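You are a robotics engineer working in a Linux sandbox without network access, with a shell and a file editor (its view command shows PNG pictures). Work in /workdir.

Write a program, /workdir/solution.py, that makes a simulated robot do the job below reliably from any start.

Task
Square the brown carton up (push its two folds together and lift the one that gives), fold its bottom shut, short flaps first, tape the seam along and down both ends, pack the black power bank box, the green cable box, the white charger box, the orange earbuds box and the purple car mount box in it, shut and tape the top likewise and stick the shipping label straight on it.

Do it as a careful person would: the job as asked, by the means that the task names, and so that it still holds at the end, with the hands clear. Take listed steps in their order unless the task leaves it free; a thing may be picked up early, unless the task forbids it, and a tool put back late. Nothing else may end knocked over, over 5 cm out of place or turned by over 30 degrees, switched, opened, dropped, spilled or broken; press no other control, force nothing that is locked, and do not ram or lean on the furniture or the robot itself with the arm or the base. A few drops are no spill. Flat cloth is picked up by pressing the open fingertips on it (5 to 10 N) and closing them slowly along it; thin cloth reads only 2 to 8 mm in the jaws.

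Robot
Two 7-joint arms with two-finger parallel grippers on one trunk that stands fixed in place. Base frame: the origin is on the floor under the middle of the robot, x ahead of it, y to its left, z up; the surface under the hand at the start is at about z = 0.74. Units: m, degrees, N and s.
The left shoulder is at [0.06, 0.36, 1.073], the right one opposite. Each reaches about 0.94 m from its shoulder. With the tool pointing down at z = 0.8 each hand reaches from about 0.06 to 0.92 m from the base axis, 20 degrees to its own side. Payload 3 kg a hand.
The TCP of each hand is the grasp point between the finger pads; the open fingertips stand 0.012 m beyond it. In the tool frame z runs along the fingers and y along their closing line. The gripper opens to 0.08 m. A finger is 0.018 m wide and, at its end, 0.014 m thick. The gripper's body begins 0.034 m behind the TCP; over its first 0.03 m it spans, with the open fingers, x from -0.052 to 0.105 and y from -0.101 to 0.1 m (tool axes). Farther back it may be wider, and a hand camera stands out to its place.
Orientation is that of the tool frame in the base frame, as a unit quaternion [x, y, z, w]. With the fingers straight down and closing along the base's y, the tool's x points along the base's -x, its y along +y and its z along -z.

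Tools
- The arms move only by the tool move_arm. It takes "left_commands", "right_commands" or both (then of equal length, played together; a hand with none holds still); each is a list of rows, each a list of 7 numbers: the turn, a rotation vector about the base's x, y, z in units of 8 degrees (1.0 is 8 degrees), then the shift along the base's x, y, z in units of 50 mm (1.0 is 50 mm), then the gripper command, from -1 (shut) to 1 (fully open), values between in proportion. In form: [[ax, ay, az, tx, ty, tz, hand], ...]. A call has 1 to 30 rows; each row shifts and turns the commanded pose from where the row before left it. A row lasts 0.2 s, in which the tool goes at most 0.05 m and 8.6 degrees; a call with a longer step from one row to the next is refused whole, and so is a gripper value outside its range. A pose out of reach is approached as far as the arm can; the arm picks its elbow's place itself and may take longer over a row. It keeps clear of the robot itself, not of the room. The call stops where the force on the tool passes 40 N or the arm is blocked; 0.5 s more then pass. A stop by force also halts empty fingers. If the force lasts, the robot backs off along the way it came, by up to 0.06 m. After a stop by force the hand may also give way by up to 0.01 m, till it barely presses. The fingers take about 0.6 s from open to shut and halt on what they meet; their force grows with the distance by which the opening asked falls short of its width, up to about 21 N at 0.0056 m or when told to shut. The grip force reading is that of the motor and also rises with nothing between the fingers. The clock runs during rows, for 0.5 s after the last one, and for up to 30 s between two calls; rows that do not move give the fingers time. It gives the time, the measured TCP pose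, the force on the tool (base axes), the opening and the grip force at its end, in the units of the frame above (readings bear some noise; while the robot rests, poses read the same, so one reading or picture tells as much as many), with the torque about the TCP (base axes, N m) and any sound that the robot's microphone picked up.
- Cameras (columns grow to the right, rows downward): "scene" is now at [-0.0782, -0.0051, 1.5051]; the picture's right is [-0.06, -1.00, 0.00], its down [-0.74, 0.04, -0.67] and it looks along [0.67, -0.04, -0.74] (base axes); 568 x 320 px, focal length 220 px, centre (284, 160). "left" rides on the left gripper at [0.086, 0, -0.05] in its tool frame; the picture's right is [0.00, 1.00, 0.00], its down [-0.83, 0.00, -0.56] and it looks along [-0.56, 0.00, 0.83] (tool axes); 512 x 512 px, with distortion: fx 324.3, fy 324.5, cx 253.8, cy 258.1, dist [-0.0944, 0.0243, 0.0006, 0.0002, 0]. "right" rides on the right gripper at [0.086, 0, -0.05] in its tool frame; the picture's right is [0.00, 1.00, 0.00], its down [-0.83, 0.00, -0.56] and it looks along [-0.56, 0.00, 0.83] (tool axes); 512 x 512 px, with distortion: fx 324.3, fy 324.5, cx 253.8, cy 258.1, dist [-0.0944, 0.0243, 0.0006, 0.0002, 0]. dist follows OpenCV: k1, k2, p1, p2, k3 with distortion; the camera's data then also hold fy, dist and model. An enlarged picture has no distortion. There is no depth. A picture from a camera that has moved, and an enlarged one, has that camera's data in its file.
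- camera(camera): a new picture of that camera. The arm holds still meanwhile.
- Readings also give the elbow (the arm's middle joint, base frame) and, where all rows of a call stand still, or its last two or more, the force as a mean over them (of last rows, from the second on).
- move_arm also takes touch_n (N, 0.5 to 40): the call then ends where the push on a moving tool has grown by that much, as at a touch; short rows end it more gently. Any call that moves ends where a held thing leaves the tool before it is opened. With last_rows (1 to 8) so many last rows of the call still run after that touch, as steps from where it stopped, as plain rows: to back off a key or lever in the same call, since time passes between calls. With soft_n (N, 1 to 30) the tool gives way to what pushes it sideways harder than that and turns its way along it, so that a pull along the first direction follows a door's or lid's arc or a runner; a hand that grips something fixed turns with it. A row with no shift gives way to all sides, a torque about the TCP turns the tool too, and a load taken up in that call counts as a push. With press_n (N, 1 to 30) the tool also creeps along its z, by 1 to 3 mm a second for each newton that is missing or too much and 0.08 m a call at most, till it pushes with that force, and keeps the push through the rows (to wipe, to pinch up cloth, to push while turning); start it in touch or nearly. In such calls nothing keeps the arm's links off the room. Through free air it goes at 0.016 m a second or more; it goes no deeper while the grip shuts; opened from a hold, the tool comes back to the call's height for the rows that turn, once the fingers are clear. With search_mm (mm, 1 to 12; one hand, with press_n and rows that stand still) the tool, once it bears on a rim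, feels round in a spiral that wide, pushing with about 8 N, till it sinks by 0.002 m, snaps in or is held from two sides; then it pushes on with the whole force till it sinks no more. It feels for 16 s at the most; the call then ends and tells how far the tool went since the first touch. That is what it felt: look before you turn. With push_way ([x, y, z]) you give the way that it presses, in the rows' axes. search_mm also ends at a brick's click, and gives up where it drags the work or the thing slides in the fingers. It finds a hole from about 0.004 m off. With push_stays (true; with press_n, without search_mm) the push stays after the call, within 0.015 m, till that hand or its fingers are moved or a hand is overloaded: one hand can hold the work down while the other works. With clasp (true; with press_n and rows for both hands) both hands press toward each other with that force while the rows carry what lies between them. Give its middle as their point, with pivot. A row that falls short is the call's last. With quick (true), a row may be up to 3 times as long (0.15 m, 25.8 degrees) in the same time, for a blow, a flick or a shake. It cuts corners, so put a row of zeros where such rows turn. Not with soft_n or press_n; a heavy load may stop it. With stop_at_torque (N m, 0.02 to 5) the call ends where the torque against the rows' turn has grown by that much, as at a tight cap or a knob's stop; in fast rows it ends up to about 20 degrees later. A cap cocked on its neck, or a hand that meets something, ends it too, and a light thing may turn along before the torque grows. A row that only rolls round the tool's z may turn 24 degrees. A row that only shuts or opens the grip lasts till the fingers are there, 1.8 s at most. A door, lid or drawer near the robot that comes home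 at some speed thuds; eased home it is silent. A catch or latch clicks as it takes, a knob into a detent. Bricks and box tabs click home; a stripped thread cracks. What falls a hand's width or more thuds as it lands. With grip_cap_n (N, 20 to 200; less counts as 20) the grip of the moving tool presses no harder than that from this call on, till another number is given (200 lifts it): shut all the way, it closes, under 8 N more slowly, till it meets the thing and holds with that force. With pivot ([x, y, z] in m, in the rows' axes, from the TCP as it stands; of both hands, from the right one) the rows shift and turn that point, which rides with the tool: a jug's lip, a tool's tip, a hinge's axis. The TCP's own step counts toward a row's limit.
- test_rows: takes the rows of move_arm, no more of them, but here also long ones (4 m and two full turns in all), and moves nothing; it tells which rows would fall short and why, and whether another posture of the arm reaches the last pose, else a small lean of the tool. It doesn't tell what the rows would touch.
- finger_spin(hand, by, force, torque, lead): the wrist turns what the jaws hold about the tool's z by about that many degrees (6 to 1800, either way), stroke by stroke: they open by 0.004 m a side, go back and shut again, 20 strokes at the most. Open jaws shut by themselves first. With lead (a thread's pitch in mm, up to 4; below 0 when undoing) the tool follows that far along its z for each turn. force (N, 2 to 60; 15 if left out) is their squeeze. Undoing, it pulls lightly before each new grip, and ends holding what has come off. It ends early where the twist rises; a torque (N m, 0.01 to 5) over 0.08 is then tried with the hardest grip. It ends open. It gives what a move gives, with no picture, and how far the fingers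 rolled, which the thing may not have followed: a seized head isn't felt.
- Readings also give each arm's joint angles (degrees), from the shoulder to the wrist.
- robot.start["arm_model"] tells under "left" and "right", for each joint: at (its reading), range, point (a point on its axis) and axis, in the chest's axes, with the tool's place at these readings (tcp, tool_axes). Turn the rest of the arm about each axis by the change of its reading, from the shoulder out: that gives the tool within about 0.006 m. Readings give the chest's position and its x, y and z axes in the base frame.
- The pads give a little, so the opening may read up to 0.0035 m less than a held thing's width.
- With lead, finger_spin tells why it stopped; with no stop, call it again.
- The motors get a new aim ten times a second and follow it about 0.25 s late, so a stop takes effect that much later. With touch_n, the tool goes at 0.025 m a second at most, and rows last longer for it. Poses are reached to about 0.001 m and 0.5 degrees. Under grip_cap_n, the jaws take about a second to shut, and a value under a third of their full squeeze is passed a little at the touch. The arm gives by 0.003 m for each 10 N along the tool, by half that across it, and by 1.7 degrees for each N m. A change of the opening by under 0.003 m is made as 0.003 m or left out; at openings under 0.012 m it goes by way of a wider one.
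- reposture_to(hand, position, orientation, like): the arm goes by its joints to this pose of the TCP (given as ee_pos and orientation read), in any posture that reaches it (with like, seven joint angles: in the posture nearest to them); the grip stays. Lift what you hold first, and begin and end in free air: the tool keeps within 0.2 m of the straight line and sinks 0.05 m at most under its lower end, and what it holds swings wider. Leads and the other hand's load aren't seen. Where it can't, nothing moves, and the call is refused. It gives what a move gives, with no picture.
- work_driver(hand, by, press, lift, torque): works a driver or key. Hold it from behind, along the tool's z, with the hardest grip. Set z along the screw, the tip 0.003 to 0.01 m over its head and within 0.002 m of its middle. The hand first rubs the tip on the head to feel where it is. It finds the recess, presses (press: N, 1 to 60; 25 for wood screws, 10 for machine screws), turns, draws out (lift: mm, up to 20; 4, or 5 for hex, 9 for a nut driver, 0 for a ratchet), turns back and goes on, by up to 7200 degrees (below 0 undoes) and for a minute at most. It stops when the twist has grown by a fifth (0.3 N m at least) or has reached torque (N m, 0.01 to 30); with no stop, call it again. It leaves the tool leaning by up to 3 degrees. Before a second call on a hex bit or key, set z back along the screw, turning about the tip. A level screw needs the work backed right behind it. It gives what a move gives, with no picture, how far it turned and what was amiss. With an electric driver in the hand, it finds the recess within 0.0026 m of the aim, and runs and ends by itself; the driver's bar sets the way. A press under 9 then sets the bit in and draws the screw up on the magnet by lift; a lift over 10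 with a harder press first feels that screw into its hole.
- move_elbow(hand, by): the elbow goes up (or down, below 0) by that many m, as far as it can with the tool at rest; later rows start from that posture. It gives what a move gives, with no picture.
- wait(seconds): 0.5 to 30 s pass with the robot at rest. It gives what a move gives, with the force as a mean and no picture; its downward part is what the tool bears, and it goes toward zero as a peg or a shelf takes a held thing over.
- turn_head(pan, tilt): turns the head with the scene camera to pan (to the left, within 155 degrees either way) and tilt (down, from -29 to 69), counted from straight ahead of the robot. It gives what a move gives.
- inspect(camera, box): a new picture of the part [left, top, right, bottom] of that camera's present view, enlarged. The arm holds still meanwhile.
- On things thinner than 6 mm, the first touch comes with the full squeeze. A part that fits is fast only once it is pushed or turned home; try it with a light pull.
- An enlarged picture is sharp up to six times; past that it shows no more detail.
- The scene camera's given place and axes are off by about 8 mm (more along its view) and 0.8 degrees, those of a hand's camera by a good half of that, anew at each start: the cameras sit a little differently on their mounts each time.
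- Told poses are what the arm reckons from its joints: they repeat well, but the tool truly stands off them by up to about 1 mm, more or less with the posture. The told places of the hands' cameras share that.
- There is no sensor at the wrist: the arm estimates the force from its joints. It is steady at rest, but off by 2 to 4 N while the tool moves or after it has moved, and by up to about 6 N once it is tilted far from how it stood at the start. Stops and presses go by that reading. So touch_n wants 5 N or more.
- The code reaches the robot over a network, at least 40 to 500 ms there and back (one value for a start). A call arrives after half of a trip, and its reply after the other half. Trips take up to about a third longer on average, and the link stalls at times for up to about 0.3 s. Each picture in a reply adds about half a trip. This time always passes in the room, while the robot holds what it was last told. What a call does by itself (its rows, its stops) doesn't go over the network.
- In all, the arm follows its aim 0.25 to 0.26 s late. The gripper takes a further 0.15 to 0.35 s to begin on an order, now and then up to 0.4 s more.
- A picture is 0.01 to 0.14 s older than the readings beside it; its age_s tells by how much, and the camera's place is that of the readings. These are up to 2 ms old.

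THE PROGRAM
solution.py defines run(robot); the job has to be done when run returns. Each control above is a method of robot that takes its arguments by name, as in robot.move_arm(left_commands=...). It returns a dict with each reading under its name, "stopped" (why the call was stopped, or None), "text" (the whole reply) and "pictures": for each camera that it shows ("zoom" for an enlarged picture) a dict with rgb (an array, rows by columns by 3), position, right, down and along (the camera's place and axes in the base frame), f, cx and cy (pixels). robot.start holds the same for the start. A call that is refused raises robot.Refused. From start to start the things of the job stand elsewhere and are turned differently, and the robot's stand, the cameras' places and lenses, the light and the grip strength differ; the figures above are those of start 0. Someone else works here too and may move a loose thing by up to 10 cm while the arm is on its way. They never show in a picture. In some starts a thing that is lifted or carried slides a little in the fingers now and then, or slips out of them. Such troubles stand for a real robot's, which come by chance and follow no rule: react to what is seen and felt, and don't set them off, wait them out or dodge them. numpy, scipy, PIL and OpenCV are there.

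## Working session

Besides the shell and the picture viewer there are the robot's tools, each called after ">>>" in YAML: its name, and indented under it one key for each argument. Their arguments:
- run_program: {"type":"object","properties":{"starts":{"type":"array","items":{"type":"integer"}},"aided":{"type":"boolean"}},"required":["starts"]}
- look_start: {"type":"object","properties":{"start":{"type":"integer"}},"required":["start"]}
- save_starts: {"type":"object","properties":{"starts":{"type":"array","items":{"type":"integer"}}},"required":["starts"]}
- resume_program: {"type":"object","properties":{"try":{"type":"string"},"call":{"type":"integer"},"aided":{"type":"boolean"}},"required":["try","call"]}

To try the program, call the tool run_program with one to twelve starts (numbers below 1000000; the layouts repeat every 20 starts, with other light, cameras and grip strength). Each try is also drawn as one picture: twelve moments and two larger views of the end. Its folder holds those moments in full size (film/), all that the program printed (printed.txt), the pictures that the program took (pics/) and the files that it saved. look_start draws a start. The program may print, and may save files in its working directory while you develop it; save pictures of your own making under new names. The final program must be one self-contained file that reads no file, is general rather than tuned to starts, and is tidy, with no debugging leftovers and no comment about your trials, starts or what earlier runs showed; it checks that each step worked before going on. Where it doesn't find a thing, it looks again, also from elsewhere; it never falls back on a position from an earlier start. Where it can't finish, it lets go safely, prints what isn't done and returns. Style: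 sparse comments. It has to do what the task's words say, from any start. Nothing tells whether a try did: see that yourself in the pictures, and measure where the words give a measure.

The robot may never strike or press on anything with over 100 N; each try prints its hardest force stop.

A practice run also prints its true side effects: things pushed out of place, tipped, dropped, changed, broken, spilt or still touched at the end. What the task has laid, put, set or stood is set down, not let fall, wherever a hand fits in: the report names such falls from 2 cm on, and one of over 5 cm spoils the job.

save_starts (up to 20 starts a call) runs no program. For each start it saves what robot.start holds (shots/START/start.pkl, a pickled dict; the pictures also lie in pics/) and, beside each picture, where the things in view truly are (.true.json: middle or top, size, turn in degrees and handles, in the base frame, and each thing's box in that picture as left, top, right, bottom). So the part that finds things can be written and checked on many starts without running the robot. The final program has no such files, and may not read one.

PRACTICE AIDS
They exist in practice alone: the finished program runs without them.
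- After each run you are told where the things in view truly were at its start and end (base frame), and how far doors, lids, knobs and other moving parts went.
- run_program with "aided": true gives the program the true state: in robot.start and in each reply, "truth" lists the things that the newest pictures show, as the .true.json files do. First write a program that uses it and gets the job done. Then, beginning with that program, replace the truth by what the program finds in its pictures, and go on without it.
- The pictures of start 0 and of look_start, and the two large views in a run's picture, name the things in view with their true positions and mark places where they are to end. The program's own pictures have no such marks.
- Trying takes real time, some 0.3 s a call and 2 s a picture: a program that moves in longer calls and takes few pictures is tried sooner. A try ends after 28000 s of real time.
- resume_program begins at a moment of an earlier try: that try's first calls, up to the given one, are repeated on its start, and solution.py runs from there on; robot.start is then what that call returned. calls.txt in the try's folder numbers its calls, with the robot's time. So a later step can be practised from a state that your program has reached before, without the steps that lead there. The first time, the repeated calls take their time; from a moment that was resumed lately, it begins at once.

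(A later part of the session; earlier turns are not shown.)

```bash
cd /workdir; cat dev/p2_vision.py
```

```text
from p1_core import *

TABLE = 0.74
END, SIDE, HINGE, TOP = 0.1138, 0.0787, 0.077, 0.0025
ROLLER = np.array([0.1415, -0.0505, 0])
BOXES = {'black power bank box': (0.056, 0.1, 0.028), 'green cable box': (0.042, 0.1, 0.024),
         'white charger box': (0.052, 0.07, 0.034), 'orange earbuds box': (0.052, 0.052, 0.03),
         'purple car mount box': (0.05, 0.062, 0.034)}
CAMERAS = (*HANDS, 'scene')
# log green, log red over green, log blue over green; and their spreads
COLOURS = {'black': ((4.2, 0.02, 0), (0.6, 0.1, 0.1)), 'green': ((4.9, -0.6, -0.36), (0.7, 0.3, 0.2)),
           'white': ((5.5, 0.02, -0.02), (0.25, 0.07, 0.07)), 'orange': ((4.9, 0.52, -0.95), (0.7, 0.18, 0.3)),
           'purple': ((4.6, 0.38, 0.3), (0.7, 0.2, 0.16)), 'red': ((4.4, 0.8, -0.06), (0.7, 0.25, 0.12)),
           'blue': ((5.1, -0.08, 0.06), (0.4, 0.06, 0.06)), 'tape': ((4.7, 0.42, -0.68), (0.9, 0.12, 0.17))}


class View:
    """A picture with its camera's place; fix is the shift and turn by which the camera sits off its mount."""

    def __init__(self, camera, picture, fix=np.zeros(6), screens=()):
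        self.camera, self.rgb, self.screens = camera, picture['rgb'], list(screens)
        self.size = np.array(self.rgb.shape[1::-1])
        self.f = np.array([picture['f'], picture.get('fy') or picture['f']])
        self.centre = np.array([picture['cx'], picture['cy']]) - 0.5
        self.dist = np.zeros(5) if picture.get('dist') is None else np.array(picture['dist'], float)
        self.told = pose(picture['position'], np.column_stack([picture[k] for k in ('right', 'down', 'along')]))
        self.log = cv2.GaussianBlur(np.log(self.rgb.astype(np.float32) + 12), (0, 0), 0.7)
        self.mend(fix)

    def mend(self, fix):
        self.pose = self.told @ pose(fix[:3], Rotation.from_rotvec(fix[3:]).as_matrix())
        self.origin = self.pose[:3, 3]

    def pixels(self, points):
        """Where points show; those far out of the picture get a place outside it."""
        x, y, z = np.moveaxis((points - self.origin) @ self.pose[:3, :3], -1, 0)
        x, y = np.clip([x, y] / np.maximum(z, 1e-4), -1.7, 1.7)
        (k1, k2, p1, p2, _), r = self.dist, x * x + y * y
        s = 1 + r * (k1 + r * k2)
        return np.stack([x * s + 2 * p1 * x * y + p2 * (r + 2 * x * x), y * s + 2 * p2 * x * y + p1 * (r + 2 * y * y)], -1) * self.f + self.centre

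    def rays(self, pixels):
        xy = cv2.undistortPoints(((pixels - self.centre) / self.f)[:, None], np.eye(3), self.dist)[:, 0]
        return unit(np.c_[xy, np.ones(len(xy))])

    def shows(self, pixels, margin=2):
        return ((pixels > margin) & (pixels < self.size - 1 - margin)).all(-1)

    def sample(self, pixels):
        """Log colours at pixels (rows, columns, 2); not a number outside the picture."""
        return cv2.remap(self.log, pixels.astype(np.float32), None, cv2.INTER_LINEAR, borderValue=(np.nan,) * 3)


def calibrate(views):
    """How each camera sits off its mount: rays to features that two views share have to meet."""
    def features(view):
        found, looks = sift.detectAndCompute(cv2.cvtColor(view.rgb, cv2.COLOR_RGB2GRAY), None)
        if len(found) < 8:
            return np.zeros((2, 3)), np.zeros((2, 128))
        return view.rays(np.array([k.pt for k in found])), np.sqrt(looks / looks.sum(1, keepdims=True))

    def meet(a, ra, b, rb):
        n, d = np.cross(ra, rb), b - a
        s = np.sum(n * n, 1) + 1e-12
        ta, tb = (np.sum(np.cross(d, r) * n, 1) / s for r in (rb, ra))
        return np.sum(d * n, 1) / np.sqrt(s) / (np.hypot(ta, tb) + 1e-9), ta, tb

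    def placed(poses, index, rays):
        return poses[index, :3, 3], np.einsum('nij,nj->ni', poses[index, :3, :3], rays)

    def misses(x):
        for view in views:
            view.mend(x.reshape(3, 6)[CAMERAS.index(view.camera)])
        poses = np.array([view.pose for view in views])
        return meet(*placed(poses, first, ra), *placed(poses, second, rb))[0]

    sift, pairs = cv2.SIFT_create(1200, contrastThreshold=0.015, enable_precise_upscale=True), []
    seen = [features(view) for view in views]
    for i, j in combinations(range(len(views)), 2):
        A, B, alike = views[i].told, views[j].told, seen[i][1] @ seen[j][1].T
        best, top = alike.argmax(1), np.partition(alike, -2)[:, -2:]
        ok = (alike.argmax(0)[best] == np.arange(len(best))) & (1 - top[:, 1] < 0.7 * (1 - top[:, 0]))
        ra, rb = seen[i][0][ok], seen[j][0][best[ok]]
        miss, ta, tb = meet(A[:3, 3], ra @ A[:3, :3].T, B[:3, 3], rb @ B[:3, :3].T)
        ok = (abs(miss) < 0.03) & (np.minimum(ta, tb) > 0.17) & (ta < 2)
        if apart(A, B)[0] > 0.04 and ok.sum() >= 6:
            pairs += [(i, j, a, b, min(1, 5 / np.sqrt(ok.sum()))) for a, b in zip(ra[ok], rb[ok])]
    if len(pairs) < 200:
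        raise Stuck('the cameras share too little to be calibrated')
    first, second, ra, rb, weight = map(np.array, zip(*pairs))
    x, spread = np.zeros(18), np.repeat([0.003, 0.005, 0.003, 0.005, 0.006, 0.009], 3)
    for scale in (0.01, 0.004, 0.002, 0.0015):
        def costs(x):
            e = misses(x) / scale
            return np.r_[weight * np.sign(e) * np.sqrt(np.log1p(e * e)), x / spread]
        x = least_squares(costs, x, x_scale=spread, max_nfev=8).x
    misses(x)
    return dict(zip(CAMERAS, x.reshape(3, 6)))


# ---- models: lists of prisms, each a pose and a shape (half sizes; a round one has no width)

def block(T, x, y, z):
    low, high = np.array([x, y, z], float).T
    return T @ pose((low + high) / 2), tuple((high - low) / 2)


def disc(T, x, y, radius, z):
    return T @ pose([x, y, np.mean(z)]), (radius, 0, np.ptp(z) / 2)


@lru_cache(maxsize=500)
def outline(shape):
    """A prism's edges in short pieces, and the normals and offsets of its faces."""
    a, b, h = shape
    if b:
        corners = np.array([[a, b], [-a, b], [-a, -b], [a, -b]])
    else:
        corners = a * np.column_stack([f(np.linspace(0, 360, 16 if a > 0.02 else 8, endpoint=False)) for f in (cosd, sind)])
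    after = np.roll(corners, -1, 0)
    lines = [((*p, z), (*q, z)) for p, q in zip(corners, after) for z in {h, -h}]
    lines += [((*p, -h), (*p, h)) for p in corners if b]
    pieces = []
    for p, q in np.array(lines):
        if norm(q - p) > 0.007:
            marks = np.linspace(p, q, int(norm(q - p) / 0.025) + 2)
            pieces += zip(marks, marks[1:])
    normals = np.cross(unit(np.c_[after - corners, np.zeros(len(corners))]), Z)
    return np.array(pieces), np.vstack([normals, Z, -Z]), np.r_[np.sum(normals[:, :2] * corners, 1), h, h]


def pieces_of(solids):
    return np.concatenate([at(T, outline(shape)[0]) for T, shape in solids])


def hidden(origin, points, solids):
    covered, reach = np.zeros(len(points), bool), norm(points - origin, axis=1)
    for T, shape in solids:
        _, normals, offsets = outline(shape)
        normals = normals @ T[:3, :3].T
        rate = unit(origin - points) @ normals.T
        t = (offsets - (points - T[:3, 3]) @ normals.T) / np.where(rate == 0, 1e-9, rate)
        enter, leave = np.where(rate < 0, t, 0).max(1), np.where(rate < 0, np.inf, t).min(1)
        covered |= np.minimum(leave, reach) - np.maximum(enter, 0) > 0.001
    return covered


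def panel(T, length, inset, upper, lower):
    """A wall of the carton with its flaps; T is at its upper rim, with x outward."""
    thick, wide = (-0.0018, 0.0018), (0.0025 - length / 2, length / 2 - 0.0025)
    return [block(T, thick, (-length / 2, length / 2), (inset - 0.101, -inset)),
            block(T @ pose(-inset * Z, turn(Y, -upper)), thick, wide, (0, 0.0755)),
            block(T @ pose((inset - 0.101) * Z, turn(Y, lower)), thick, wide, (-0.0755, 0))]


def carton_model(K, shear, flaps, lower):
    """The flaps are the left, right, near and far one; lower is the fold of those underneath."""
    across = 0.0767 * np.array([-sind(shear), cosd(shear), 0])
    walls = ((across, 90, 0.2215, 0), (-across, -90, 0.2215, 0),
             (-0.1115 * X, 180 + shear, 0.151, 0.004), (0.1115 * X, shear, 0.151, 0.004))
    return [solid for (p, yaw, length, inset), flap in zip(walls, flaps)
            for solid in panel(K @ flat(*p, yaw), length, inset, flap, lower)]


def blank_model(C):
    walls = ((0, 0.0018, 0.2215, 0), (-0.186, 0.0042, 0.149, 0.004), (-0.149, 0.0108, 0.2215, 0), (0.036, 0.008, 0.149, 0.004))
    return [solid for y, z, length, inset in walls for solid in panel(C @ pose([0.0505, y, z], turn(Y, 90)), length, inset, 0, 0)]


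def gun_model(G):
    return [block(G, (-0.153, -0.023), (-0.0275, -0.0055), (-0.016, 0.016)), disc(G, 0.036, 0.0095, 0.0535, (-0.023, 0.025)),
            disc(G, 0.036, 0.0095, 0.037, (0.025, 0.0255)), disc(G, *ROLLER[:2], 0.012, (-0.025, 0.026))]


def slab(T, size):
    """A block whose top has its middle at T."""
    return block(T, (-size[1] / 2, size[1] / 2), (-size[0] / 2, size[0] / 2), (-size[2], 0))


def moved(T, p):
    return T @ flat(p[0], p[1], 0, p[2])


# ---- fitting

def edges_near(views, model, p, spans, reach, screens):
    """For each piece of edge in sight: the picture's contrast across it, and the pixels it shifts with each parameter."""
    solids = model(p)
    ends = pieces_of(solids)
    middles = np.array([ends.mean(1)] + [pieces_of(model(p + 0.01 * step)).mean(1) for step in np.diag(spans)])
    found = []
    for view in views:
        pixels = view.pixels(ends)
        along = pixels[:, 1] - pixels[:, 0]
        ok = view.shows(pixels).all(1) & (norm(along, axis=1) > 3.5)
        ok[ok] = ~hidden(view.origin, middles[0, ok], solids + view.screens + screens)
        if ok.any():
            normals, shifts = unit(along[ok]) @ [[0, 1], [-1, 0]], view.pixels(middles[:, ok])
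            spots = view.pixels(np.linspace(*ends[ok].swapaxes(0, 1), 8, axis=1)[:, 1:-1])
            found.append((view, spots, normals, 100 * np.einsum('kni,ni->nk', shifts[1:] - shifts[0], normals)))
    if not found:
        return np.zeros((0, 3)), np.zeros((0, len(p)))
    slopes = np.concatenate([f[3] for f in found])
    radius = int(min(70, 5 + reach * np.percentile(norm(slopes, axis=1), 90)))
    steps, contrast = np.arange(-radius - 1, radius + 2), []
    for view, spots, normals, _ in found:
        line = spots[:, :, None] + normals[:, None, None] * steps[:, None]
        colours = view.sample(line.reshape(len(line), -1, 2)).reshape(*line.shape[:3], 3).mean(1)
        contrast.append(np.nan_to_num(norm(colours[:, 2:] - colours[:, :-2], axis=-1)))
    return np.concatenate(contrast), slopes


def fit(views, model, guess, spans, screens=(), reaches=(1, 0.35, 0, 0)):
    """Moves a model's edges onto those in the views, within spans of the guess. Gives also the share that met one."""
    guess, spans = np.array(guess, float), np.array(spans, float)
    u, n, share = np.zeros(len(guess)), len(guess), 0
    for reach in reaches:
        contrast, slopes = edges_near(views, model, guess + u * spans, spans, reach, list(screens))
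        if len(slopes) < 4:
            return guess, 0
        rows, t = np.arange(len(slopes)), np.arange(contrast.shape[1]) - contrast.shape[1] // 2
        before, after = np.roll(contrast, 1, 1), np.roll(contrast, -1, 1)
        peaks = contrast ** 2 / (contrast ** 2 + 0.1 ** 2) * ((contrast >= before) & (contrast > after))
        peaks[:, [0, -1]] = 0
        step = np.zeros(n)
        if reach:
            # try a grid of poses, then each joint of the model by itself
            ramp = t / (2.5 + 0.3 * reach * norm(slopes, axis=1))[:, None]
            near = np.maximum(np.maximum.accumulate(peaks + ramp, 1) - ramp, np.maximum.accumulate((peaks - ramp)[:, ::-1], 1)[:, ::-1] + ramp)
            grid = np.array(list(product(np.linspace(-1, 1, 9), repeat=min(n, 3)))) @ np.eye(n)[:3]
            for moves in [grid] + [np.outer(np.linspace(-1, 1, 17), axis) for axis in np.eye(n)[3:]] + [0.25 * grid]:
                tries = step + reach * moves
                index = np.clip(np.rint(tries @ slopes.T).astype(int) - t[0], 0, len(t) - 1)
                step = tries[np.argmax(np.maximum(near[rows, index], 0).sum(1) - 0.5 * np.sum((u + tries) ** 2, 1))]
        else:
            exact = t + 0.5 * (after - before) / np.maximum(2 * contrast - before - after, 1e-6)
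            for width in (3, 2, 1.5):
                pull = peaks * np.exp(-0.5 * ((exact - (slopes @ step)[:, None]) / width) ** 2)
                weight, goal = pull.max(1), exact[rows, pull.argmax(1)]
                step = np.linalg.solve(slopes.T * weight @ slopes + 4 * np.eye(n), slopes.T @ (weight * goal) - 4 * u)
            share = weight.mean()
        u += step
    return guess + u * spans, share


class Plan:
    """The table top as seen from above, for things of one height: the median of all views."""
    CELL, CORNER, SHAPE = 0.0025, np.array([0.15, -0.75]), (600, 340)

    def __init__(self, views, z):
        self.z, layers = z, []
        grid = np.dstack([*np.meshgrid(*[np.arange(n // 4) * 4 + 1.5 for n in self.SHAPE[::-1]])]) * self.CELL + self.CORNER
        points = np.dstack([grid, np.full(grid.shape[:2], z)])
        for view in views:
            pixels = view.pixels(points).astype(np.float32)
            pixels[hidden(view.origin, points.reshape(-1, 3), view.screens).reshape(grid.shape[:2])] = np.nan
            layers.append(view.sample(np.nan_to_num(cv2.resize(pixels, self.SHAPE[::-1]), nan=-9)))
        layers = np.sort(layers, 0)
        count = np.sum(~np.isnan(layers), 0)[None]
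        self.log = sum(np.take_along_axis(layers, k // 2, 0)[0] for k in (count - 1, count)) / 2

    def find(self, size, yaws, colour=None, keep=3):
        """The likeliest poses of a rectangle, by its edges and its colour."""
        (w, l), (rows, columns), found = np.rint(np.array(size[:2]) / self.CELL).astype(int), self.SHAPE, []
        image = self.log if colour is None else np.dstack([self.log, np.nan_to_num(likeness(self.log, colour))])
        for yaw in yaws:
            R = turn(Z, yaw)[:2, :2]
            box = np.ceil(abs(R.T) @ [columns, rows]).astype(int)
            M = np.c_[R, np.array([columns, rows]) / 2 - R @ box / 2]
            turned = cv2.warpAffine(image, M, box, flags=cv2.INTER_LINEAR | cv2.WARP_INVERSE_MAP, borderValue=(np.nan,) * 3 + (0,))
            score = 0
            if colour:
                inside, around = (cv2.boxFilter(turned[..., 3], -1, (l + k, w + k), normalize=False) for k in (0, 8))
                score = 4 * (inside / (l * w) - (around - inside) / (8 * (l + w + 8)))
            for axis, along, apart_ in ((1, (1, w), l), (0, (l, 1), w)):
                rise = np.nan_to_num(np.roll(turned, 1, axis) - np.roll(turned, -1, axis))[..., :3]
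                rise = cv2.transform(cv2.blur(rise, np.minimum(along, 9)) ** 2, np.ones((1, 3)))
                side = cv2.blur(cv2.dilate(rise / (rise + 0.1 ** 2), None), along)
                score = score + np.roll(side, apart_ // 2, axis) + np.roll(side, -(apart_ // 2), axis)
            _, best, _, spot = cv2.minMaxLoc(score)
            found.append((best, yaw, M @ [*spot, 1] * self.CELL + self.CORNER))
        return [flat(*xy, self.z, yaw) for _, yaw, xy in sorted(found, key=lambda f: -f[0])[:keep]]


def likeness(log, colour):
    """How near log colours are to a colour, from 0 to 1."""
    (middle, spread), (r, g, b) = np.array(COLOURS[colour], np.float32), np.moveaxis(log, -1, 0)
    return np.exp(-0.5 * np.sum(((np.stack([g, r - g, b - g], -1) - middle) / spread) ** 2, -1))


def arm_model(arm, joints, T, gap):
    """Rough shapes of an arm that may hide things."""
    points = arm.chain(joints)[1]
    limbs = [disc(pose(p, aim(q - p, [0.3, 0.5, 0.8])), 0, 0, 0.062, (-0.05, round(norm(q - p), 2) + 0.05))
             for p, q in ((points[1], points[3]), (points[3], points[5]))]
    fingers = [block(T @ pose(s * gap / 2 * Y, turn(Z, 90 - 90 * s)), (-0.011, 0.011), (0, wide), z)
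               for s in SIDES for wide, z in ((0.017, (-0.012, 0.013)), (0.028, (-0.04, -0.012)))]
    return limbs + fingers + [block(T, (-0.033, 0.028), (-0.103, 0.103), (-0.11, -0.034)), disc(T, 0, 0, 0.055, (-0.3, -0.11))]


class Eyes(Rig):
    pass
```

```bash
cd /workdir; cat dev/aided.py; cat dev/data.py; cat dev/lg; cat dev/sheet.py dev/orth.py; cat solution.py
```

```text
"""Dev only: logging, checkpoints, and perception replaced by the truth."""
import pickle, sys, traceback, time
from p3_job import *
from vis0 import project
from PIL import Image

class Logged:
    spy = False
    def __init__(self, robot):
        self.calls, self.truth, self.events = 0, {}, []
        self.file = open('log.txt', 'a')
        if 'arm_model' not in robot.start:
            s0 = pickle.load(open('/workdir/shots/0/start.pkl', 'rb'))
            for k in ('arm_model', 'chest position', 'chest axes'): robot.start.setdefault(k, s0[k])
        self.note(robot.start)
        super().__init__(robot)

    def log(self, *a, loud=False):
        print(*a, file=self.file, flush=True)
        if loud: print(*a)

    def event(self, text):
        self.events.append(text); self.log('   !!', text)

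    def note(self, r):
        for t in r.get('truth') or []:
            self.truth[t['name']] = dict(t, call=self.calls)

    def call(self, name, **kw):
        self.calls += 1
        try:
            r = super().call(name, **kw)
        except Stuck:
            self.calls -= 1; raise
        self.note(r)
        if name == 'reposture_to': self.log(f'#{self.calls} repose', kw['hand'], np.round(kw['like']).astype(int).tolist(), np.round(self.joints(kw['hand'])).astype(int).tolist(), r['stopped'])
        extra = {k: str(v)[:150] for k, v in r.items() if not k.startswith(('left_', 'right_', 'chest', 'head', 'left joints', 'right joints', 'stopped in', 'stops so')) and k not in ('time', 'text', 'pictures', 'truth', 'heard', 'camera', 'zoom') and v}
        if extra: self.log('   extra', extra)
        if r.get('heard') and not set(r['heard'].replace(',', ' ').split()) <= {'rip', 'snap'}: self.event(f"#{self.calls} heard {r['heard']}")
        return r

    def move(self, left=None, right=None, **kw):
        ways = {h: w[-1] if isinstance(w, list) else w for h, w in zip(HANDS, (left, right)) if w is not None}
        for h in kw.get('grip') or {}: ways.setdefault(h, self.cmd[h])
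        idle = dict(self.idle)
        try:
            super().move(left, right, **kw)
        finally:
            f = sys._getframe(1)
            while f.f_code.co_name in ('pairs', 'one', 'go', 'grip', 'track', 'move'): f = f.f_back
            o = f"#{self.calls} t{self.now['time']:.0f} {f.f_code.co_name}:{f.f_lineno}"
            for h, goal in ways.items():
                T = self.tcp(h); e = np.round((T - goal)[:3, 3] * 1000).astype(int)
                F = np.array(self.now[h + '_contact_force']) - idle[h]
                o += f" | {h[0]} {np.round(T[:3, 3], 3).tolist()} e{e.tolist()} {apart(T, goal)[1]:.0f}d F{np.round(F, 1).tolist()} g{self.gap(h) * 1000:.1f}"
                if kw.get('free') or sys.exc_info()[0]: o += ' q' + str(np.round(self.joints(h)).astype(int).tolist())
            self.log(o.replace(', ', ','), self.heard.strip())

    def track(self, *marks, **kw):
        heard = super().track(*marks, **kw)
        o = f"      mark {np.round(self.mark, 4).tolist()} M{self.now['right_moment'][1]} tw{self.twist():.1f} {heard}"
        if self.spy:
            self.shot('right'); G, g = self.true_gun()
            o += f" true {np.round(at(inv(self.K) @ G, ROLLER), 4).tolist()} tw{np.degrees(np.arcsin(g[0, 1])):.1f} dr{np.degrees(np.arcsin(g[0, 2])):.1f} u{g[0, 3]:.4f}"
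        self.log(o)
        return heard

    def true_gun(self):
        t = self.truth['red tape gun']; T = self.tcp('right')
        c, h = np.array(t['centre']), np.array(t['handles'][0]); v = T[:3, 1]
        u = unit(c - h - 0.0164 * v)
        for _ in range(3):
            v = unit(v - u * (u @ v)); u = unit(c - h - 0.0164 * v)
        v = unit(v - u * (u @ v))
        G = pose(c, np.column_stack([u, v, np.cross(u, v)]))
        return G, inv(G) @ T

    def shot(self, cam, name=None, box=None):
        r = self.call('camera', camera=cam) if box is None else self.call('inspect', camera=cam, box=[int(b) for b in box])
        p = list(r['pictures'].values())[0]
        if name: Image.fromarray(p['rgb']).save(name + '.png')
        return p

    def peek(self, name, centre, half=0.25):
        if 'scene0' not in self.__dict__: self.scene0 = {k: v for k, v in self.robot.start['pictures']['scene'].items() if k != 'rgb'}
        cam = self.scene0
        c = project(cam, centre); s = half * cam['f'] / norm(centre - cam['position'])
        return self.shot('scene', name, [max(0, c[0] - s * 1.775), max(0, c[1] - s), min(568, c[0] + s * 1.775), min(320, c[1] + s)])

    def lookpose(self, cam, target, down):
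        cam = np.array(cam, float); a = unit(np.array(target) - cam)
        dn = unit(np.array(down, float) - a * (np.dot(down, a))); r = np.cross(dn, a)
        R = Rotation.from_matrix(np.array([r, dn, a]).T @ np.array([[0, 1, 0], [-.827, 0, -.562], [-.562, 0, .827]])).as_matrix()
        return pose(cam - R @ [0.086, 0, -0.05], R)

    def views(self, name):
        K = self.K
        self.peek(name + '_near', at(K, [-0.03, 0, -0.03]), 0.14)
        self.go(K @ pose([0.095, 0.12, 0.08], aim(-Z, unit([1, 0.7, 0]))), over=K[2, 3] + 0.16)
        p = self.shot('left'); c = project(p, at(K, [0.1, 0, -0.02]))
        self.shot('left', name + '_far', [c[0] - 110, c[1] - 110, c[0] + 110, c[1] + 110])

    def carton(self):
        o = ''
        for n, t in self.truth.items():
            if n.startswith('brown') and t['call'] > self.calls - 3:
                s = ''.join(w[0] for w in n.split()[2:]) if 'back' not in n else 'B' + ''.join(w[0] for w in n.split()[3:])
                o += f" {s}={t['now']:.0f}" if 'now' in t else f" [{s} {t.get('centre', t.get('top'))} y{t.get('yaw')} t{t.get('tilt')}]"
        self.log('   carton', o)

    def save(self, name):
        pickle.dump({k: v for k, v in self.__dict__.items() if k not in ('robot', 'arms', 'file')}, open(f'ck_{name}.pkl', 'wb'))
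        self.log(f'== checkpoint {name} call {self.calls}')

    def load_state(self, run, name):
        self.__dict__.update(pickle.load(open(f'/workdir/runs/{run}/ck_{name}.pkl', 'rb')))

    def chain(self, first=0, last=99):
        for k, step in list(enumerate(self.steps()))[first:last + 1]:
            self.stage = k
            self.save(f's{k}')
            self.log('=====', k, step.__name__, time.strftime('%H:%M:%S'))
            try:
                step()
            except Exception as e:
                self.log('' if isinstance(e, Stuck) else traceback.format_exc()[-700:])
                self.log('FAILED', k, step.__name__, repr(e)[:200], self.events, loud=True); return False
        self.save(f's{k + 1}')
        self.log('DONE', self.events, loud=True)
        return True


class Aided(Logged, Job):
    noise = 0.0008
    def jitter(self, T):
        r = np.random.default_rng(self.calls).normal(size=3) * self.noise
        return T @ flat(r[0], r[1], 0, r[2] * 400)

    def record(self, tag, cams=('scene', 'left', 'right'), centre=None, half=0.17, **more):
        pics, first = [], self.calls
        for cam in cams:
            p = dict(self.peek(None, self.K[:3, 3] if centre is None else centre, half) if cam == 'scene' else self.shot(cam))
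            p['cam'], p['tcp'] = cam, np.eye(4) if cam == 'scene' else self.tcp(cam)
            pics.append(p)
        state = dict(tag=tag, stage=self.stage, pics=pics, truth={n: t for n, t in self.truth.items() if t['call'] > first}, tcp={h: self.tcp(h) for h in HANDS},
                     joints={h: self.joints(h) for h in HANDS}, gap={h: self.gap(h) for h in HANDS}, **more)
        pickle.dump(state, open(f'rec_{first:03d}_{tag}.pkl', 'wb'))
        return state['truth']

    def moved(self, name, old, new, limit=0.012):
        d, a = apart(old, new)
        if d > limit or a > 6: self.event(f'{self.stage}: {name} moved {d:.3f} {a:.0f}')

    def true_box(self, name):
        t = self.truth[name]
        return flat(*t['centre'][:2], t['foot_top_z'][1], t['yaw'] + 90)

    def survey(self):
        def view(s, x, y, z, yaw, pitch): return pose([x, s * y, z], turn(Z, -s * yaw) @ turn(Y, pitch) @ DOWN)
        self.pairs(view, (0.38, 0.45, 1.15, 0, 0), free=True); self.record('survey', HANDS)
        for c in ([0.6, 0.25, 0.76], [0.6, -0.25, 0.76], [0.85, 0.05, 0.85]):
            self.record('survey', ['scene'], np.array(c), 0.2)
        for v in [(0.58, 0.33, 1.07, 170, 15), (0.55, 0.3, 1.05, 90, 25), (0.5, 0.3, 1.05, 45, -15), (0.52, 0.3, 1.05, 0, 25), (0.38, 0.2, 1.15, 0, 0)]:
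            self.go(view(1, *v), view(-1, *v)); self.record('survey', HANDS)
        t = self.truth
        self.edge = 0.28 + 0.05 * round((t['black power bank box']['centre'][0] - 0.39) / 0.05)
        self.side = 0.05 * round((t['black power bank box']['centre'][1] - 0.25) / 0.05)
        self.G = self.gun_home = flat(*t['red tape gun']['centre'], t['red tape gun']['yaw'])
        self.blank = flat(*t['brown carton']['centre'][:2], TABLE, t['brown carton']['yaw'] + 90)
        self.boxes = {n: self.true_box(n) for n in BOXES}
        self.label = flat(*t['shipping label']['centre'], t['shipping label']['yaw'] + 90)
        self.lane = np.clip(0, self.side - 0.08, self.side - 0.02)
        self.log('edge', self.edge, 'side', self.side, loud=True)

    def see_blank(self):
        self.record('blank', centre=self.blank[:3, 3], half=0.22, guess=self.blank); t = self.truth['brown carton']
        old, self.blank = self.blank, self.jitter(flat(*t['centre'][:2], TABLE, t['yaw'] + 90))
        self.moved('blank', old, self.blank)

    def see_tube(self, guess):
        self.record('tube', centre=guess[:3, 3], guess=guess); self.carton()
        self.tube = guess
        if abs(self.truth['brown carton']['tilt'] - 68) > 10: raise Stuck('tube not open')

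    def see_carton(self, cams=('scene', 'left', 'right')):
        seen = self.record('carton', cams, guess=self.K, flaps=list(self.flaps)); self.carton()
        old, z = self.K, self.K[2, 3]
        if 'brown carton inside' in seen:
            t = seen['brown carton inside']
            self.K = flat(*t['top'][:2], z, (t['yaw'] + 90) % 180 - 90)
        elif 'brown carton' in seen:
            t = seen['brown carton']; F = flat(*t['centre'][:2], z, (t['yaw'] + 90) % 180 - 90)
            self.K = F @ pose([0, -0.076 * np.sign((inv(old) @ F)[1, 3]), 0])
        for n, f in seen.items():
            if n.endswith('flap'):
                c = at(inv(self.K), f.get('centre', f.get('top')))
                if ('bottom' in n) == (z > 0.88):
                    self.flaps[(0 if c[1] > 0 else 1) if 'back' in n or 'front' in n else (2 if c[0] < 0 else 3)] = f['now']
        self.log('   flaps', self.flaps, 'moved', np.round((inv(old) @ self.K)[:2, 3], 4), round(yaw_of(self.K) - yaw_of(old), 1))
        self.moved('carton', old, self.K, 0.02)
        self.K = self.jitter(self.K)

    def see_gun(self):
        self.record('gun', ['scene', 'right'], self.G[:3, 3], guess=self.G); t = self.truth['red tape gun']
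        old, self.G = self.G, self.jitter(flat(*t['centre'], t['yaw'])); self.moved('gun', old, self.G)
        self.log('   gun', t['centre'], t['yaw'], t['tilt'])

    def see_held_gun(self):
        self.record('heldgun', ['scene', 'right'], at(self.tcp('right') @ inv(self.in_hand()), [0, 0, 0]), 0.19, held=self.held, droop=self.droop)
        G, g = self.true_gun()
        self.held, self.droop = g[:3, 3], np.degrees(np.arcsin(g[0, 2]))
        self.log('   held', np.round(self.held, 4), round(self.droop, 1))

    def see_box(self, name):
        self.record('box', ['left'], name=name, guess=self.boxes[name])
        old, self.boxes[name] = self.boxes[name], self.jitter(self.true_box(name)); self.moved(name, old, self.boxes[name])

    def see_held_box(self, name):
        self.record('heldbox', ['left'], name=name)
        self.log('   in hand', np.round(at(inv(self.tcp('left')), self.truth[name]['centre']), 3), self.truth[name]['tilt'])

    def see_packed(self, name):
        self.see_carton(('scene', 'left')); t = self.truth[name]
        self.log('   packed', name, np.round(at(inv(self.K), t['centre']) + 0.095 * Z, 3).tolist(), round(t['yaw'] - yaw_of(self.K)), t['tilt'])

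    def see_label(self):
        self.record('label', ['scene', 'right'], self.label[:3, 3], 0.12, guess=self.label); t = self.truth['shipping label']
        old, self.label = self.label, self.jitter(flat(*t['centre'], t['yaw'] + 90)); self.moved('label', old, self.label)

    def see_held_label(self, S):
        self.record('heldlabel', ['scene', 'left'], half=0.12, S=S); t = self.truth['shipping label']
        off = inv(S) @ flat(*t['centre'], t['yaw'] + 90); self.log('   label off', np.round(off[:3, 3], 3), yaw_of(off), t['tilt'])
        return flat(*off[:2, 3], 0, yaw_of(off))

    def see_stuck_label(self, S):
        self.record('stucklabel', ['scene', 'left'], half=0.12, S=S); t = self.truth['shipping label']
        self.log('   label', np.round(at(inv(self.K), t['centre']), 3), round(t['yaw'] + 90 - yaw_of(self.K), 1), t['tilt'], loud=True)
import sys,pickle,glob,os,time; sys.path.insert(0,'/workdir/dev')
from p2_vision import *
from sheet import sheet,lab
np.set_printoptions(precision=4,suppress=True,linewidth=200)
RUNS=sorted(d for d in glob.glob('/workdir/runs/0[89]*_start*')+glob.glob('/workdir/runs/1*_start*') if len(glob.glob(d+'/rec_*survey.pkl'))>=8)
def recs(run,tag): return [dict(pickle.load(open(f,'rb')),file=f) for f in sorted(glob.glob(f'{run}/rec_*_{tag}.pkl'))]
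def fix_of(run):
    f=run+'/fix.pkl'
    if not os.path.exists(f): pickle.dump(calibrate([View(p['cam'],p) for r in recs(run,'survey') for p in r['pics']]),open(f,'wb'))
    return pickle.load(open(f,'rb'))
_s0=pickle.load(open('/workdir/shots/0/start.pkl','rb'))
ARMS={h:Arm(_s0['arm_model'][h],pose(_s0['chest position'],np.array(_s0['chest axes']).T)) for h in HANDS}
def views_of(r,fix):
    scr=[s for h in HANDS for s in arm_model(ARMS[h],r['joints'][h],r['tcp'][h],r['gap'][h])]
    return [View(p['cam'],p,fix[p['cam']],scr) for p in r['pics']]
def draw(v,solids,col=(0,255,0),im=None,up=2,screens=()):
    im=cv2.resize(v.rgb,None,fx=up,fy=up,interpolation=cv2.INTER_CUBIC) if im is None else im
    e=pieces_of(solids); ok=~hidden(v.origin,e.mean(1),solids+v.screens+list(screens)); px=v.pixels(e[ok])
    for a,b in px[v.shows(px,-50).all(1)]:
        a,b=a+.15*(b-a),b+.15*(a-b)
        cv2.line(im,tuple((((a+.5)*up-.5)*16).astype(int)),tuple((((b+.5)*up-.5)*16).astype(int)),col,1,cv2.LINE_AA,4)
    return im
def err(A,B):
    D=inv(B)@A; return np.r_[D[:2,3]*1000,yaw_of(D)].round(1)
def show(log): return np.clip(np.exp(np.nan_to_num(log))-12,0,255).astype(np.uint8)
def survey_of(run):
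    fix=fix_of(run); R=recs(run,'survey'); t={}
    for r in R: t.update(r['truth'])
    return [v for r in R for v in views_of(r,fix)],t
def tag(run): return run[-11:].split('/')[-1].replace('_start','.')
#!/bin/bash
# lg run first last [grep]
sed -n "/^===== $2 /,/^===== $(( $3 + 1 )) /p" /workdir/runs/$1/log.txt | grep -v '^== check' | grep -E "${4:-.}" | cut -c1-${W:-230}
import sys,pickle,glob,cv2,numpy as np
def sheet(ims,out,cols,h=220):
    rows=[];ims=[cv2.resize(i,(int(i.shape[1]*h/i.shape[0]),h),interpolation=cv2.INTER_AREA) for i in ims]
    for k in range(0,len(ims),cols): rows.append(np.hstack(ims[k:k+cols]))
    w=max(r.shape[1] for r in rows)
    cv2.imwrite(out,np.vstack([np.pad(r,((0,2),(0,w-r.shape[1]),(0,0))) for r in rows])[...,::-1])
def lab(im,t):
    im=im.copy(); s=im.shape[0]/330; cv2.putText(im,t,(4,int(22*s)),0,0.7*s,(255,255,0),max(1,int(2*s))); return im
if __name__=='__main__':
    ims=[]
    for f in sys.argv[4:]:
        r=pickle.load(open(f,'rb'))
        for p in r['pics']: ims.append(lab(p['rgb'],f"{r['stage']} {r['tag']} {p['cam'][0]}"))
    sheet(ims,sys.argv[1],int(sys.argv[2]),int(sys.argv[3]))
import sys; sys.path.insert(0,'/workdir/dev')
from data import *
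from PIL import Image, ImageDraw
def ortho(v,T,ur,vr,res,grid=0.01):
    u=np.arange(*ur,res); w=np.arange(vr[1],vr[0],-res); U,W=np.meshgrid(u,w)
    q=v.pixels(at(T,np.dstack([U,W,0*U]))).astype(np.float32)
    im=Image.fromarray(cv2.remap(v.rgb,q,None,cv2.INTER_CUBIC)); d=ImageDraw.Draw(im,'RGBA')
    for k in range(int(np.ceil(ur[0]/grid)),int(ur[1]/grid)+1):
        x=(k*grid-ur[0])/res; d.line([x,0,x,im.height],fill=(0,255,255,90 if k%5==0 else 25))
        if k%2==0: d.text((x+1,0),str(int(round(k*grid*1000))),fill=(255,255,0))
    for k in range(int(np.ceil(vr[0]/grid)),int(vr[1]/grid)+1):
        y=(vr[1]-k*grid)/res; d.line([0,y,im.width,y],fill=(0,255,255,90 if k%5==0 else 25))
        if k%2==0: d.text((0,y),str(int(round(k*grid*1000))),fill=(255,255,0))
    return np.array(im)
if __name__=='__main__':
    run='/workdir/runs/090_start22'; fix=fix_of(run); r=recs(run,'blank')[-1]; t=r['truth']['brown carton']; V=views_of(r,fix)
    C=flat(*t['centre'][:2],.7515,t['yaw']+90)@pose(R=turn(Z,90))
    ims=[ortho(V[2],C,(-.28,.13),(-.14,.14),.0004)]
    V,t=survey_of(run); t=t['red tape gun']; G=flat(*t['centre'],t['yaw']); print(t)
    ims+=[ortho(V[6],G@pose([0,0,.026]),(-.18,.18),(-.1,.1),.0004)]
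    ims+=[ortho(V[8],G@pose([0,0,.016]),(-.18,.18),(-.1,.1),.0004),ortho(V[6],G@pose([0,0,-.026]),(-.18,.18),(-.1,.1),.0004)]
    sheet(ims,'tmp/m.png',2,520)
import sys; sys.path.insert(0,'/workdir/dev')
from aided import *

class T(Aided):
    def carry(self, goal):
        way = self.swing('right', goal, 0)[1:-1]
        gun = pieces_of(gun_model(inv(self.in_hand()))).reshape(-1, 3)
        hand = pieces_of([block(np.eye(4), (-0.05, 0.03), (-0.103, 0.103), (-0.11, -0.034))]).reshape(-1, 3)
        way = [shifted(T, Z * max(0, TABLE + 0.03 - at(T, gun)[:, 2].min(), TABLE + 0.09 - at(T, hand)[:, 2].min())) for T in way]
        self.move(right=way, free=True)

    def cycle(self, cap):
        def grasp(roll, w=0):
            return self.G @ pose(self.held + w * Z, turn(X, roll) @ self.in_hand()[:3, :3])
        self.held, self.droop = np.array([-0.033, -0.0165, 0.0]), -9
        self.go(right=shifted(grasp(-10), 0.1 * Z), over=0.9, grip=dict(right=0.055))
        self.see_gun()
        room = min(norm((at(self.feeder, [x, 0.06, 0]) - at(grasp(0), [x2, y, 0]))[:2]) for x in np.linspace(-.06, .06, 13) for x2 in (-.03, .03) for y in (-.101, -.09))
        self.log('room', room, loud=False)
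        if self.first:
            self.move(right=[shifted(grasp(-10), 0.08 * Z), grasp(-10, 0.006)], speed=0.1)
            self.move(grip=dict(right=0), rest=3, grip_cap_n=22)
            self.G = self.G @ pose(0.025 * Y)
            self.move(right=grasp(-10, 0.006), speed=0.05, rest=1)
            self.grip(right=0.05, rest=1)
            self.move(right=shifted(grasp(-10), 0.1 * Z), free=True)
            self.see_gun(); self.first = False
            self.home = self.G
        self.move(right=[shifted(grasp(0), 0.06 * Z), grasp(0)], speed=0.1, rest=1)
        self.move(grip=dict(right=0), rest=5, grip_cap_n=cap)
        self.log('   force', self.now['right_grasp_force'])
        self.move(right=shifted(grasp(0), 0.05 * Z), speed=0.06)
        spot = flat(np.clip(self.G[0, 3], 0.52, 0.6), self.G[1, 3] - 0.02, TABLE, -45)
        def stand(z, droop):
            return self.gun(0, 0, -10, frame=spot @ pose(z * Z, turn(X, -22)), droop=droop)
        self.carry(stand(0.05, 0))
        self.see_held_gun(); o = [round(self.droop)]
        if self.droop > -5:
            self.move(right=stand(0.032, self.droop), speed=0.1, free=True)
            self.bear('right', stand(0.018, self.droop), -Z, 8)
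            pressed = self.cmd['right'] @ inv(stand(0, self.droop))
            self.move(right=pressed @ stand(0, -8), spin=25, rest=2)
            self.move(right=stand(0.06, -8), speed=0.06, free=True)
            self.droop = -9
            self.see_held_gun()
        self.K = flat(min(self.edge + 0.12, 0.585), self.lane, 0.843 if self.n % 2 else 0.917, -10)
        far = self.gun(END + 0.03, -0.05, 45)
        self.carry(self.local(far, -0.14 * Y))
        self.move(right=far, speed=0.12, free=True)
        self.see_held_gun(); o += [round(self.droop), np.round(self.held * 1000).astype(int).tolist()]
        self.move(right=self.local(far, -0.14 * Y))
        spot = self.home @ self.in_hand(0)
        self.carry(shifted(spot, 0.06 * Z))
        self.move(right=spot, speed=0.04, rest=3)
        self.grip(right=0.05, rest=3)
        self.move(right=shifted(spot, 0.12 * Z), speed=0.1, free=True)
        self.G = self.home
        self.see_gun()
        return o

def run(robot):
    b = T(robot); b.stage = 0; t = b.truth
    b.park('left'); b.record('x', ['scene'], np.array([.6, -.2, .76]), .5)
    b.edge = 0.28 + 0.05 * round((t['red tape gun']['centre'][0] - 0.48) / 0.05)
    b.side = 0.05 * round((t['red tape gun']['centre'][1] + 0.328) / 0.05)
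    b.lane = np.clip(0, b.side - 0.08, b.side - 0.02)
    b.G = flat(*t['red tape gun']['centre'], t['red tape gun']['yaw']); b.first = True
    b.feeder = flat(*t['shipping label']['centre'], t['shipping label']['yaw'] + 90) @ pose(0.03 * X)
    out = []
    for b.n in range(6):
        b.log('===== ', b.n)
        try:
            out.append(b.cycle(200))
        except Stuck as e:
            out.append(f'#{b.calls} ' + str(e)[:70])
            try:
                b.grip(right=0.055); b.park('right'); b.record('dropped', ['scene', 'right'], np.array([.6, -.2, .76]), .3)
            except Stuck as e: out.append(str(e)[:50]); break
            g = t['red tape gun']; out.append((g['centre'], g['yaw'], g['tilt']))
            if g['tilt'] > 10: break
            b.G = flat(*g['centre'], g['yaw'])
    print(b.now['right_grasp_force'], str(out).replace(' ', ''), b.events)
```

```bash
cd /workdir; cut -c1-200 runs/091_start62/log.txt | head -70
```

```text
#1 t2 park:224 | l [0.42,0.38,1.13] e[-1,0,0] 0d F[1.5,1.6,1.1] g80.0 q[-12,-36,8,144,5,72,-8] 
=====  0
#3 t6 cycle:16 | r [0.6,-0.257,0.869] e[0,0,0] 0d F[-0.5,0.2,-0.5] g55.0 q[15,22,-2,120,-11,49,12] 
   gun [0.63, -0.235, 0.769] 10.0 0
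room 0.0066682302593708285
#6 t8 cycle:21 | r [0.6,-0.258,0.775] e[0,0,0] 0d F[1.0,-0.7,0.7] g55.0 
#7 t10 cycle:22 | r [0.6,-0.257,0.776] e[0,1,1] 0d F[-0.1,1.0,2.8] g24.4 
#8 t12 cycle:24 | r [0.596,-0.234,0.776] e[1,-1,1] 0d F[1.5,-2.0,5.0] g23.6 
#9 t14 cycle:25 | r [0.596,-0.234,0.776] e[1,-1,1] 0d F[1.9,1.0,-1.1] g50.2 
#10 t15 cycle:26 | r [0.596,-0.234,0.869] e[0,0,0] 0d F[0.7,-0.8,0.0] g50.2 q[17,22,-2,119,-11,49,14] 
   gun [0.628, -0.216, 0.769] 9.0 0
#13 t18 cycle:29 | r [0.597,-0.236,0.768] e[-1,1,-1] 1d F[-0.5,3.1,-0.6] g50.2 
#14 t20 cycle:30 | r [0.598,-0.236,0.769] e[0,1,0] 0d F[0.4,3.7,-0.1] g21.8 
   force 30.6
#15 t22 cycle:32 | r [0.598,-0.237,0.818] e[0,0,-1] 0d F[-0.9,0.9,-5.2] g21.8 
#16 t27 carry:10 | r [0.648,-0.191,0.955] e[-1,-1,1] 0d F[0.3,-2.1,-6.4] g21.8 q[-11,15,22,129,126,37,18] 
   held [-0.0386 -0.0171 -0.0001] -9.9
#19 t31 carry:10 | r [0.816,-0.169,0.971] e[0,0,0] 0d F[-0.2,0.7,-0.5] g21.8 q[-15,53,22,82,93,72,89] 
#20 t33 cycle:49 | r [0.84,-0.031,0.97] e[0,0,0] 0d F[0.4,1.4,0.0] g21.8 q[-2,62,25,66,96,61,91] 
   held [-0.0382 -0.0172  0.0003] -9.4
#23 t36 cycle:51 | r [0.816,-0.17,0.971] e[0,-1,0] 0d F[0.2,0.6,-0.1] g21.8 
#24 t42 carry:10 | r [0.593,-0.238,0.83] e[0,0,0] 0d F[0.1,1.5,2.3] g21.8 q[11,23,2,128,-2,30,5] 
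   extra {'stopped': 'stopped in row 10 (right hand): the force on the tool passed its limit at 40 N (the readings are from after the stop); the commanded pose is now the m'}
#25 t44 cycle:54 | r [0.594,-0.239,0.774] e[1,0,5] 1d F[-2.3,0.0,3.0] g21.8 q[12,31,0,126,-3,22,7] 
#26 t45 run:77 | r [0.594,-0.238,0.775] e[1,0,1] 0d F[-0.3,0.5,5.0] g54.8 q[12,31,1,126,-3,22,6] 
#27 t49 park:224 | r [0.42,-0.38,1.13] e[0,0,1] 1d F[-0.6,0.5,4.6] g54.8 q[3,-36,-5,144,-3,72,-1] 
#28 repose right [-12, -36, 8, 144, 5, 72, -8] [-12, -36, 8, 144, 5, 72, -8] None
=====  1
#31 t54 cycle:16 | r [0.598,-0.239,0.87] e[0,0,1] 0d F[0.8,-1.4,1.2] g54.8 q[-5,24,21,118,-22,52,22] 
   gun [0.628, -0.218, 0.769] 9.0 0
room 0.00019335606218267505
   extra {'stopped': 'stopped in row 7 (right hand): the force on the tool passed its limit at 40 N (the readings are from after the stop); the commanded pose is now the me'}
#34 t57 cycle:29 | r [0.599,-0.24,0.775] e[1,0,6] 0d F[-2.6,1.8,1.7] g54.8 q[-9,36,21,118,-20,39,16] 
#35 t58 run:77 | r [0.599,-0.24,0.775] e[0,0,0] 0d F[-1.7,1.6,0.6] g54.8 q[-9,36,21,118,-20,39,16] 
#36 t61 park:224 | r [0.42,-0.38,1.13] e[0,0,0] 0d F[-1.0,1.2,-1.0] g54.8 q[-18,-37,12,144,8,72,-11] 
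=====  2
#39 t65 cycle:16 | r [0.598,-0.239,0.868] e[0,0,0] 0d F[-0.1,-0.3,-0.2] g54.8 q[-10,25,26,118,-25,52,24] 
   gun [0.628, -0.218, 0.769] 9.0 0
room 0.0020149590221844333
   extra {'stopped': 'stopped in row 6 (right hand): the force on the tool passed its limit at 40 N (the readings are from after the stop); the commanded pose is now the me'}
#42 t68 cycle:29 | r [0.596,-0.24,0.777] e[-1,-1,8] 0d F[-1.7,0.4,3.6] g54.8 q[-14,36,25,118,-24,40,19] 
#43 t68 run:77 | r [0.596,-0.24,0.777] e[0,0,0] 0d F[-0.5,0.0,1.0] g54.8 q[-14,36,25,118,-24,40,19] 
#44 t72 park:224 | r [0.42,-0.38,1.13] e[0,0,0] 0d F[1.2,0.2,1.2] g54.8 q[-23,-37,16,144,10,73,-12] 
=====  3
#47 t76 cycle:16 | r [0.598,-0.239,0.87] e[0,0,1] 0d F[-2.1,-0.8,-0.3] g54.8 q[-16,26,32,118,-28,54,26] 
   gun [0.628, -0.218, 0.769] 9.0 0
room 0.00168379767271631
   extra {'stopped': 'stopped in row 7 (right hand): the force on the tool passed its limit at 40 N (the readings are from after the stop); the commanded pose is now the me'}
#50 t79 cycle:29 | r [0.598,-0.239,0.775] e[0,-1,6] 0d F[-0.8,1.4,-0.3] g54.8 q[-17,38,28,118,-27,41,22] 
#51 t80 run:77 | r [0.598,-0.239,0.775] e[0,0,0] 0d F[-1.1,0.8,-0.1] g54.8 q[-17,38,28,118,-27,41,21] 
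#52 t83 park:224 | r [0.42,-0.379,1.13] e[0,1,0] 0d F[-0.1,-0.2,-0.6] g54.8 q[-27,-38,19,143,12,74,-15] 
=====  4
#55 t87 cycle:16 | r [0.597,-0.239,0.869] e[-1,1,0] 0d F[1.1,-0.5,2.1] g54.8 q[-19,27,35,118,-30,54,28] 
   gun [0.628, -0.218, 0.769] 9.0 0
room 0.0009979121688372405
   extra {'stopped': 'stopped in row 6 (right hand): the force on the tool passed its limit at 40 N (the readings are from after the stop); the commanded pose is now the me'}
#58 t90 cycle:29 | r [0.599,-0.239,0.773] e[0,0,4] 1d F[-0.5,0.9,-1.4] g54.8 q[-20,40,32,117,-32,42,24] 
#59 t91 run:77 | r [0.6,-0.239,0.774] e[1,0,1] 0d F[-0.9,1.8,-1.0] g54.8 q[-20,40,32,116,-31,43,24] 
#60 t94 park:224 | r [0.421,-0.38,1.131] e[1,0,1] 0d F[0.0,2.4,-1.7] g54.8 q[-31,-39,23,143,15,74,-17] 
#61 repose right [-12, -36, 8, 144, 5, 72, -8] [-12, -36, 8, 144, 5, 72, -8] None
=====  5
#64 t100 cycle:16 | r [0.598,-0.239,0.869] e[0,1,0] 0d F[0.3,0.7,-0.2] g54.8 q[-5,24,20,118,-22,52,22] 
   gun [0.628, -0.218, 0.769] 9.0 0
room 0.0007728679224741303
   extra {'stopped': 'stopped in row 6 (right hand): the force on the tool passed its limit at 40 N (the readings are from after the stop); the commanded pose is now the me'}
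#67 t102 cycle:29 | r [0.599,-0.239,0.774] e[1,0,5] 1d F[-0.4,2.1,-0.7] g54.8 q[-7,36,19,118,-19,39,16] 
#68 t103 run:77 | r [0.6,-0.24,0.776] e[1,0,2] 1d F[0.7,-0.6,-0.3] g54.8 q[-8,35,20,118,-18,39,15] 
#69 t107 park:224 | r [0.42,-0.38,1.132] e[0,0,2] 1d F[0.4,-0.3,-1.0] g54.8 q[-17,-37,11,144,8,73,-11] 
```

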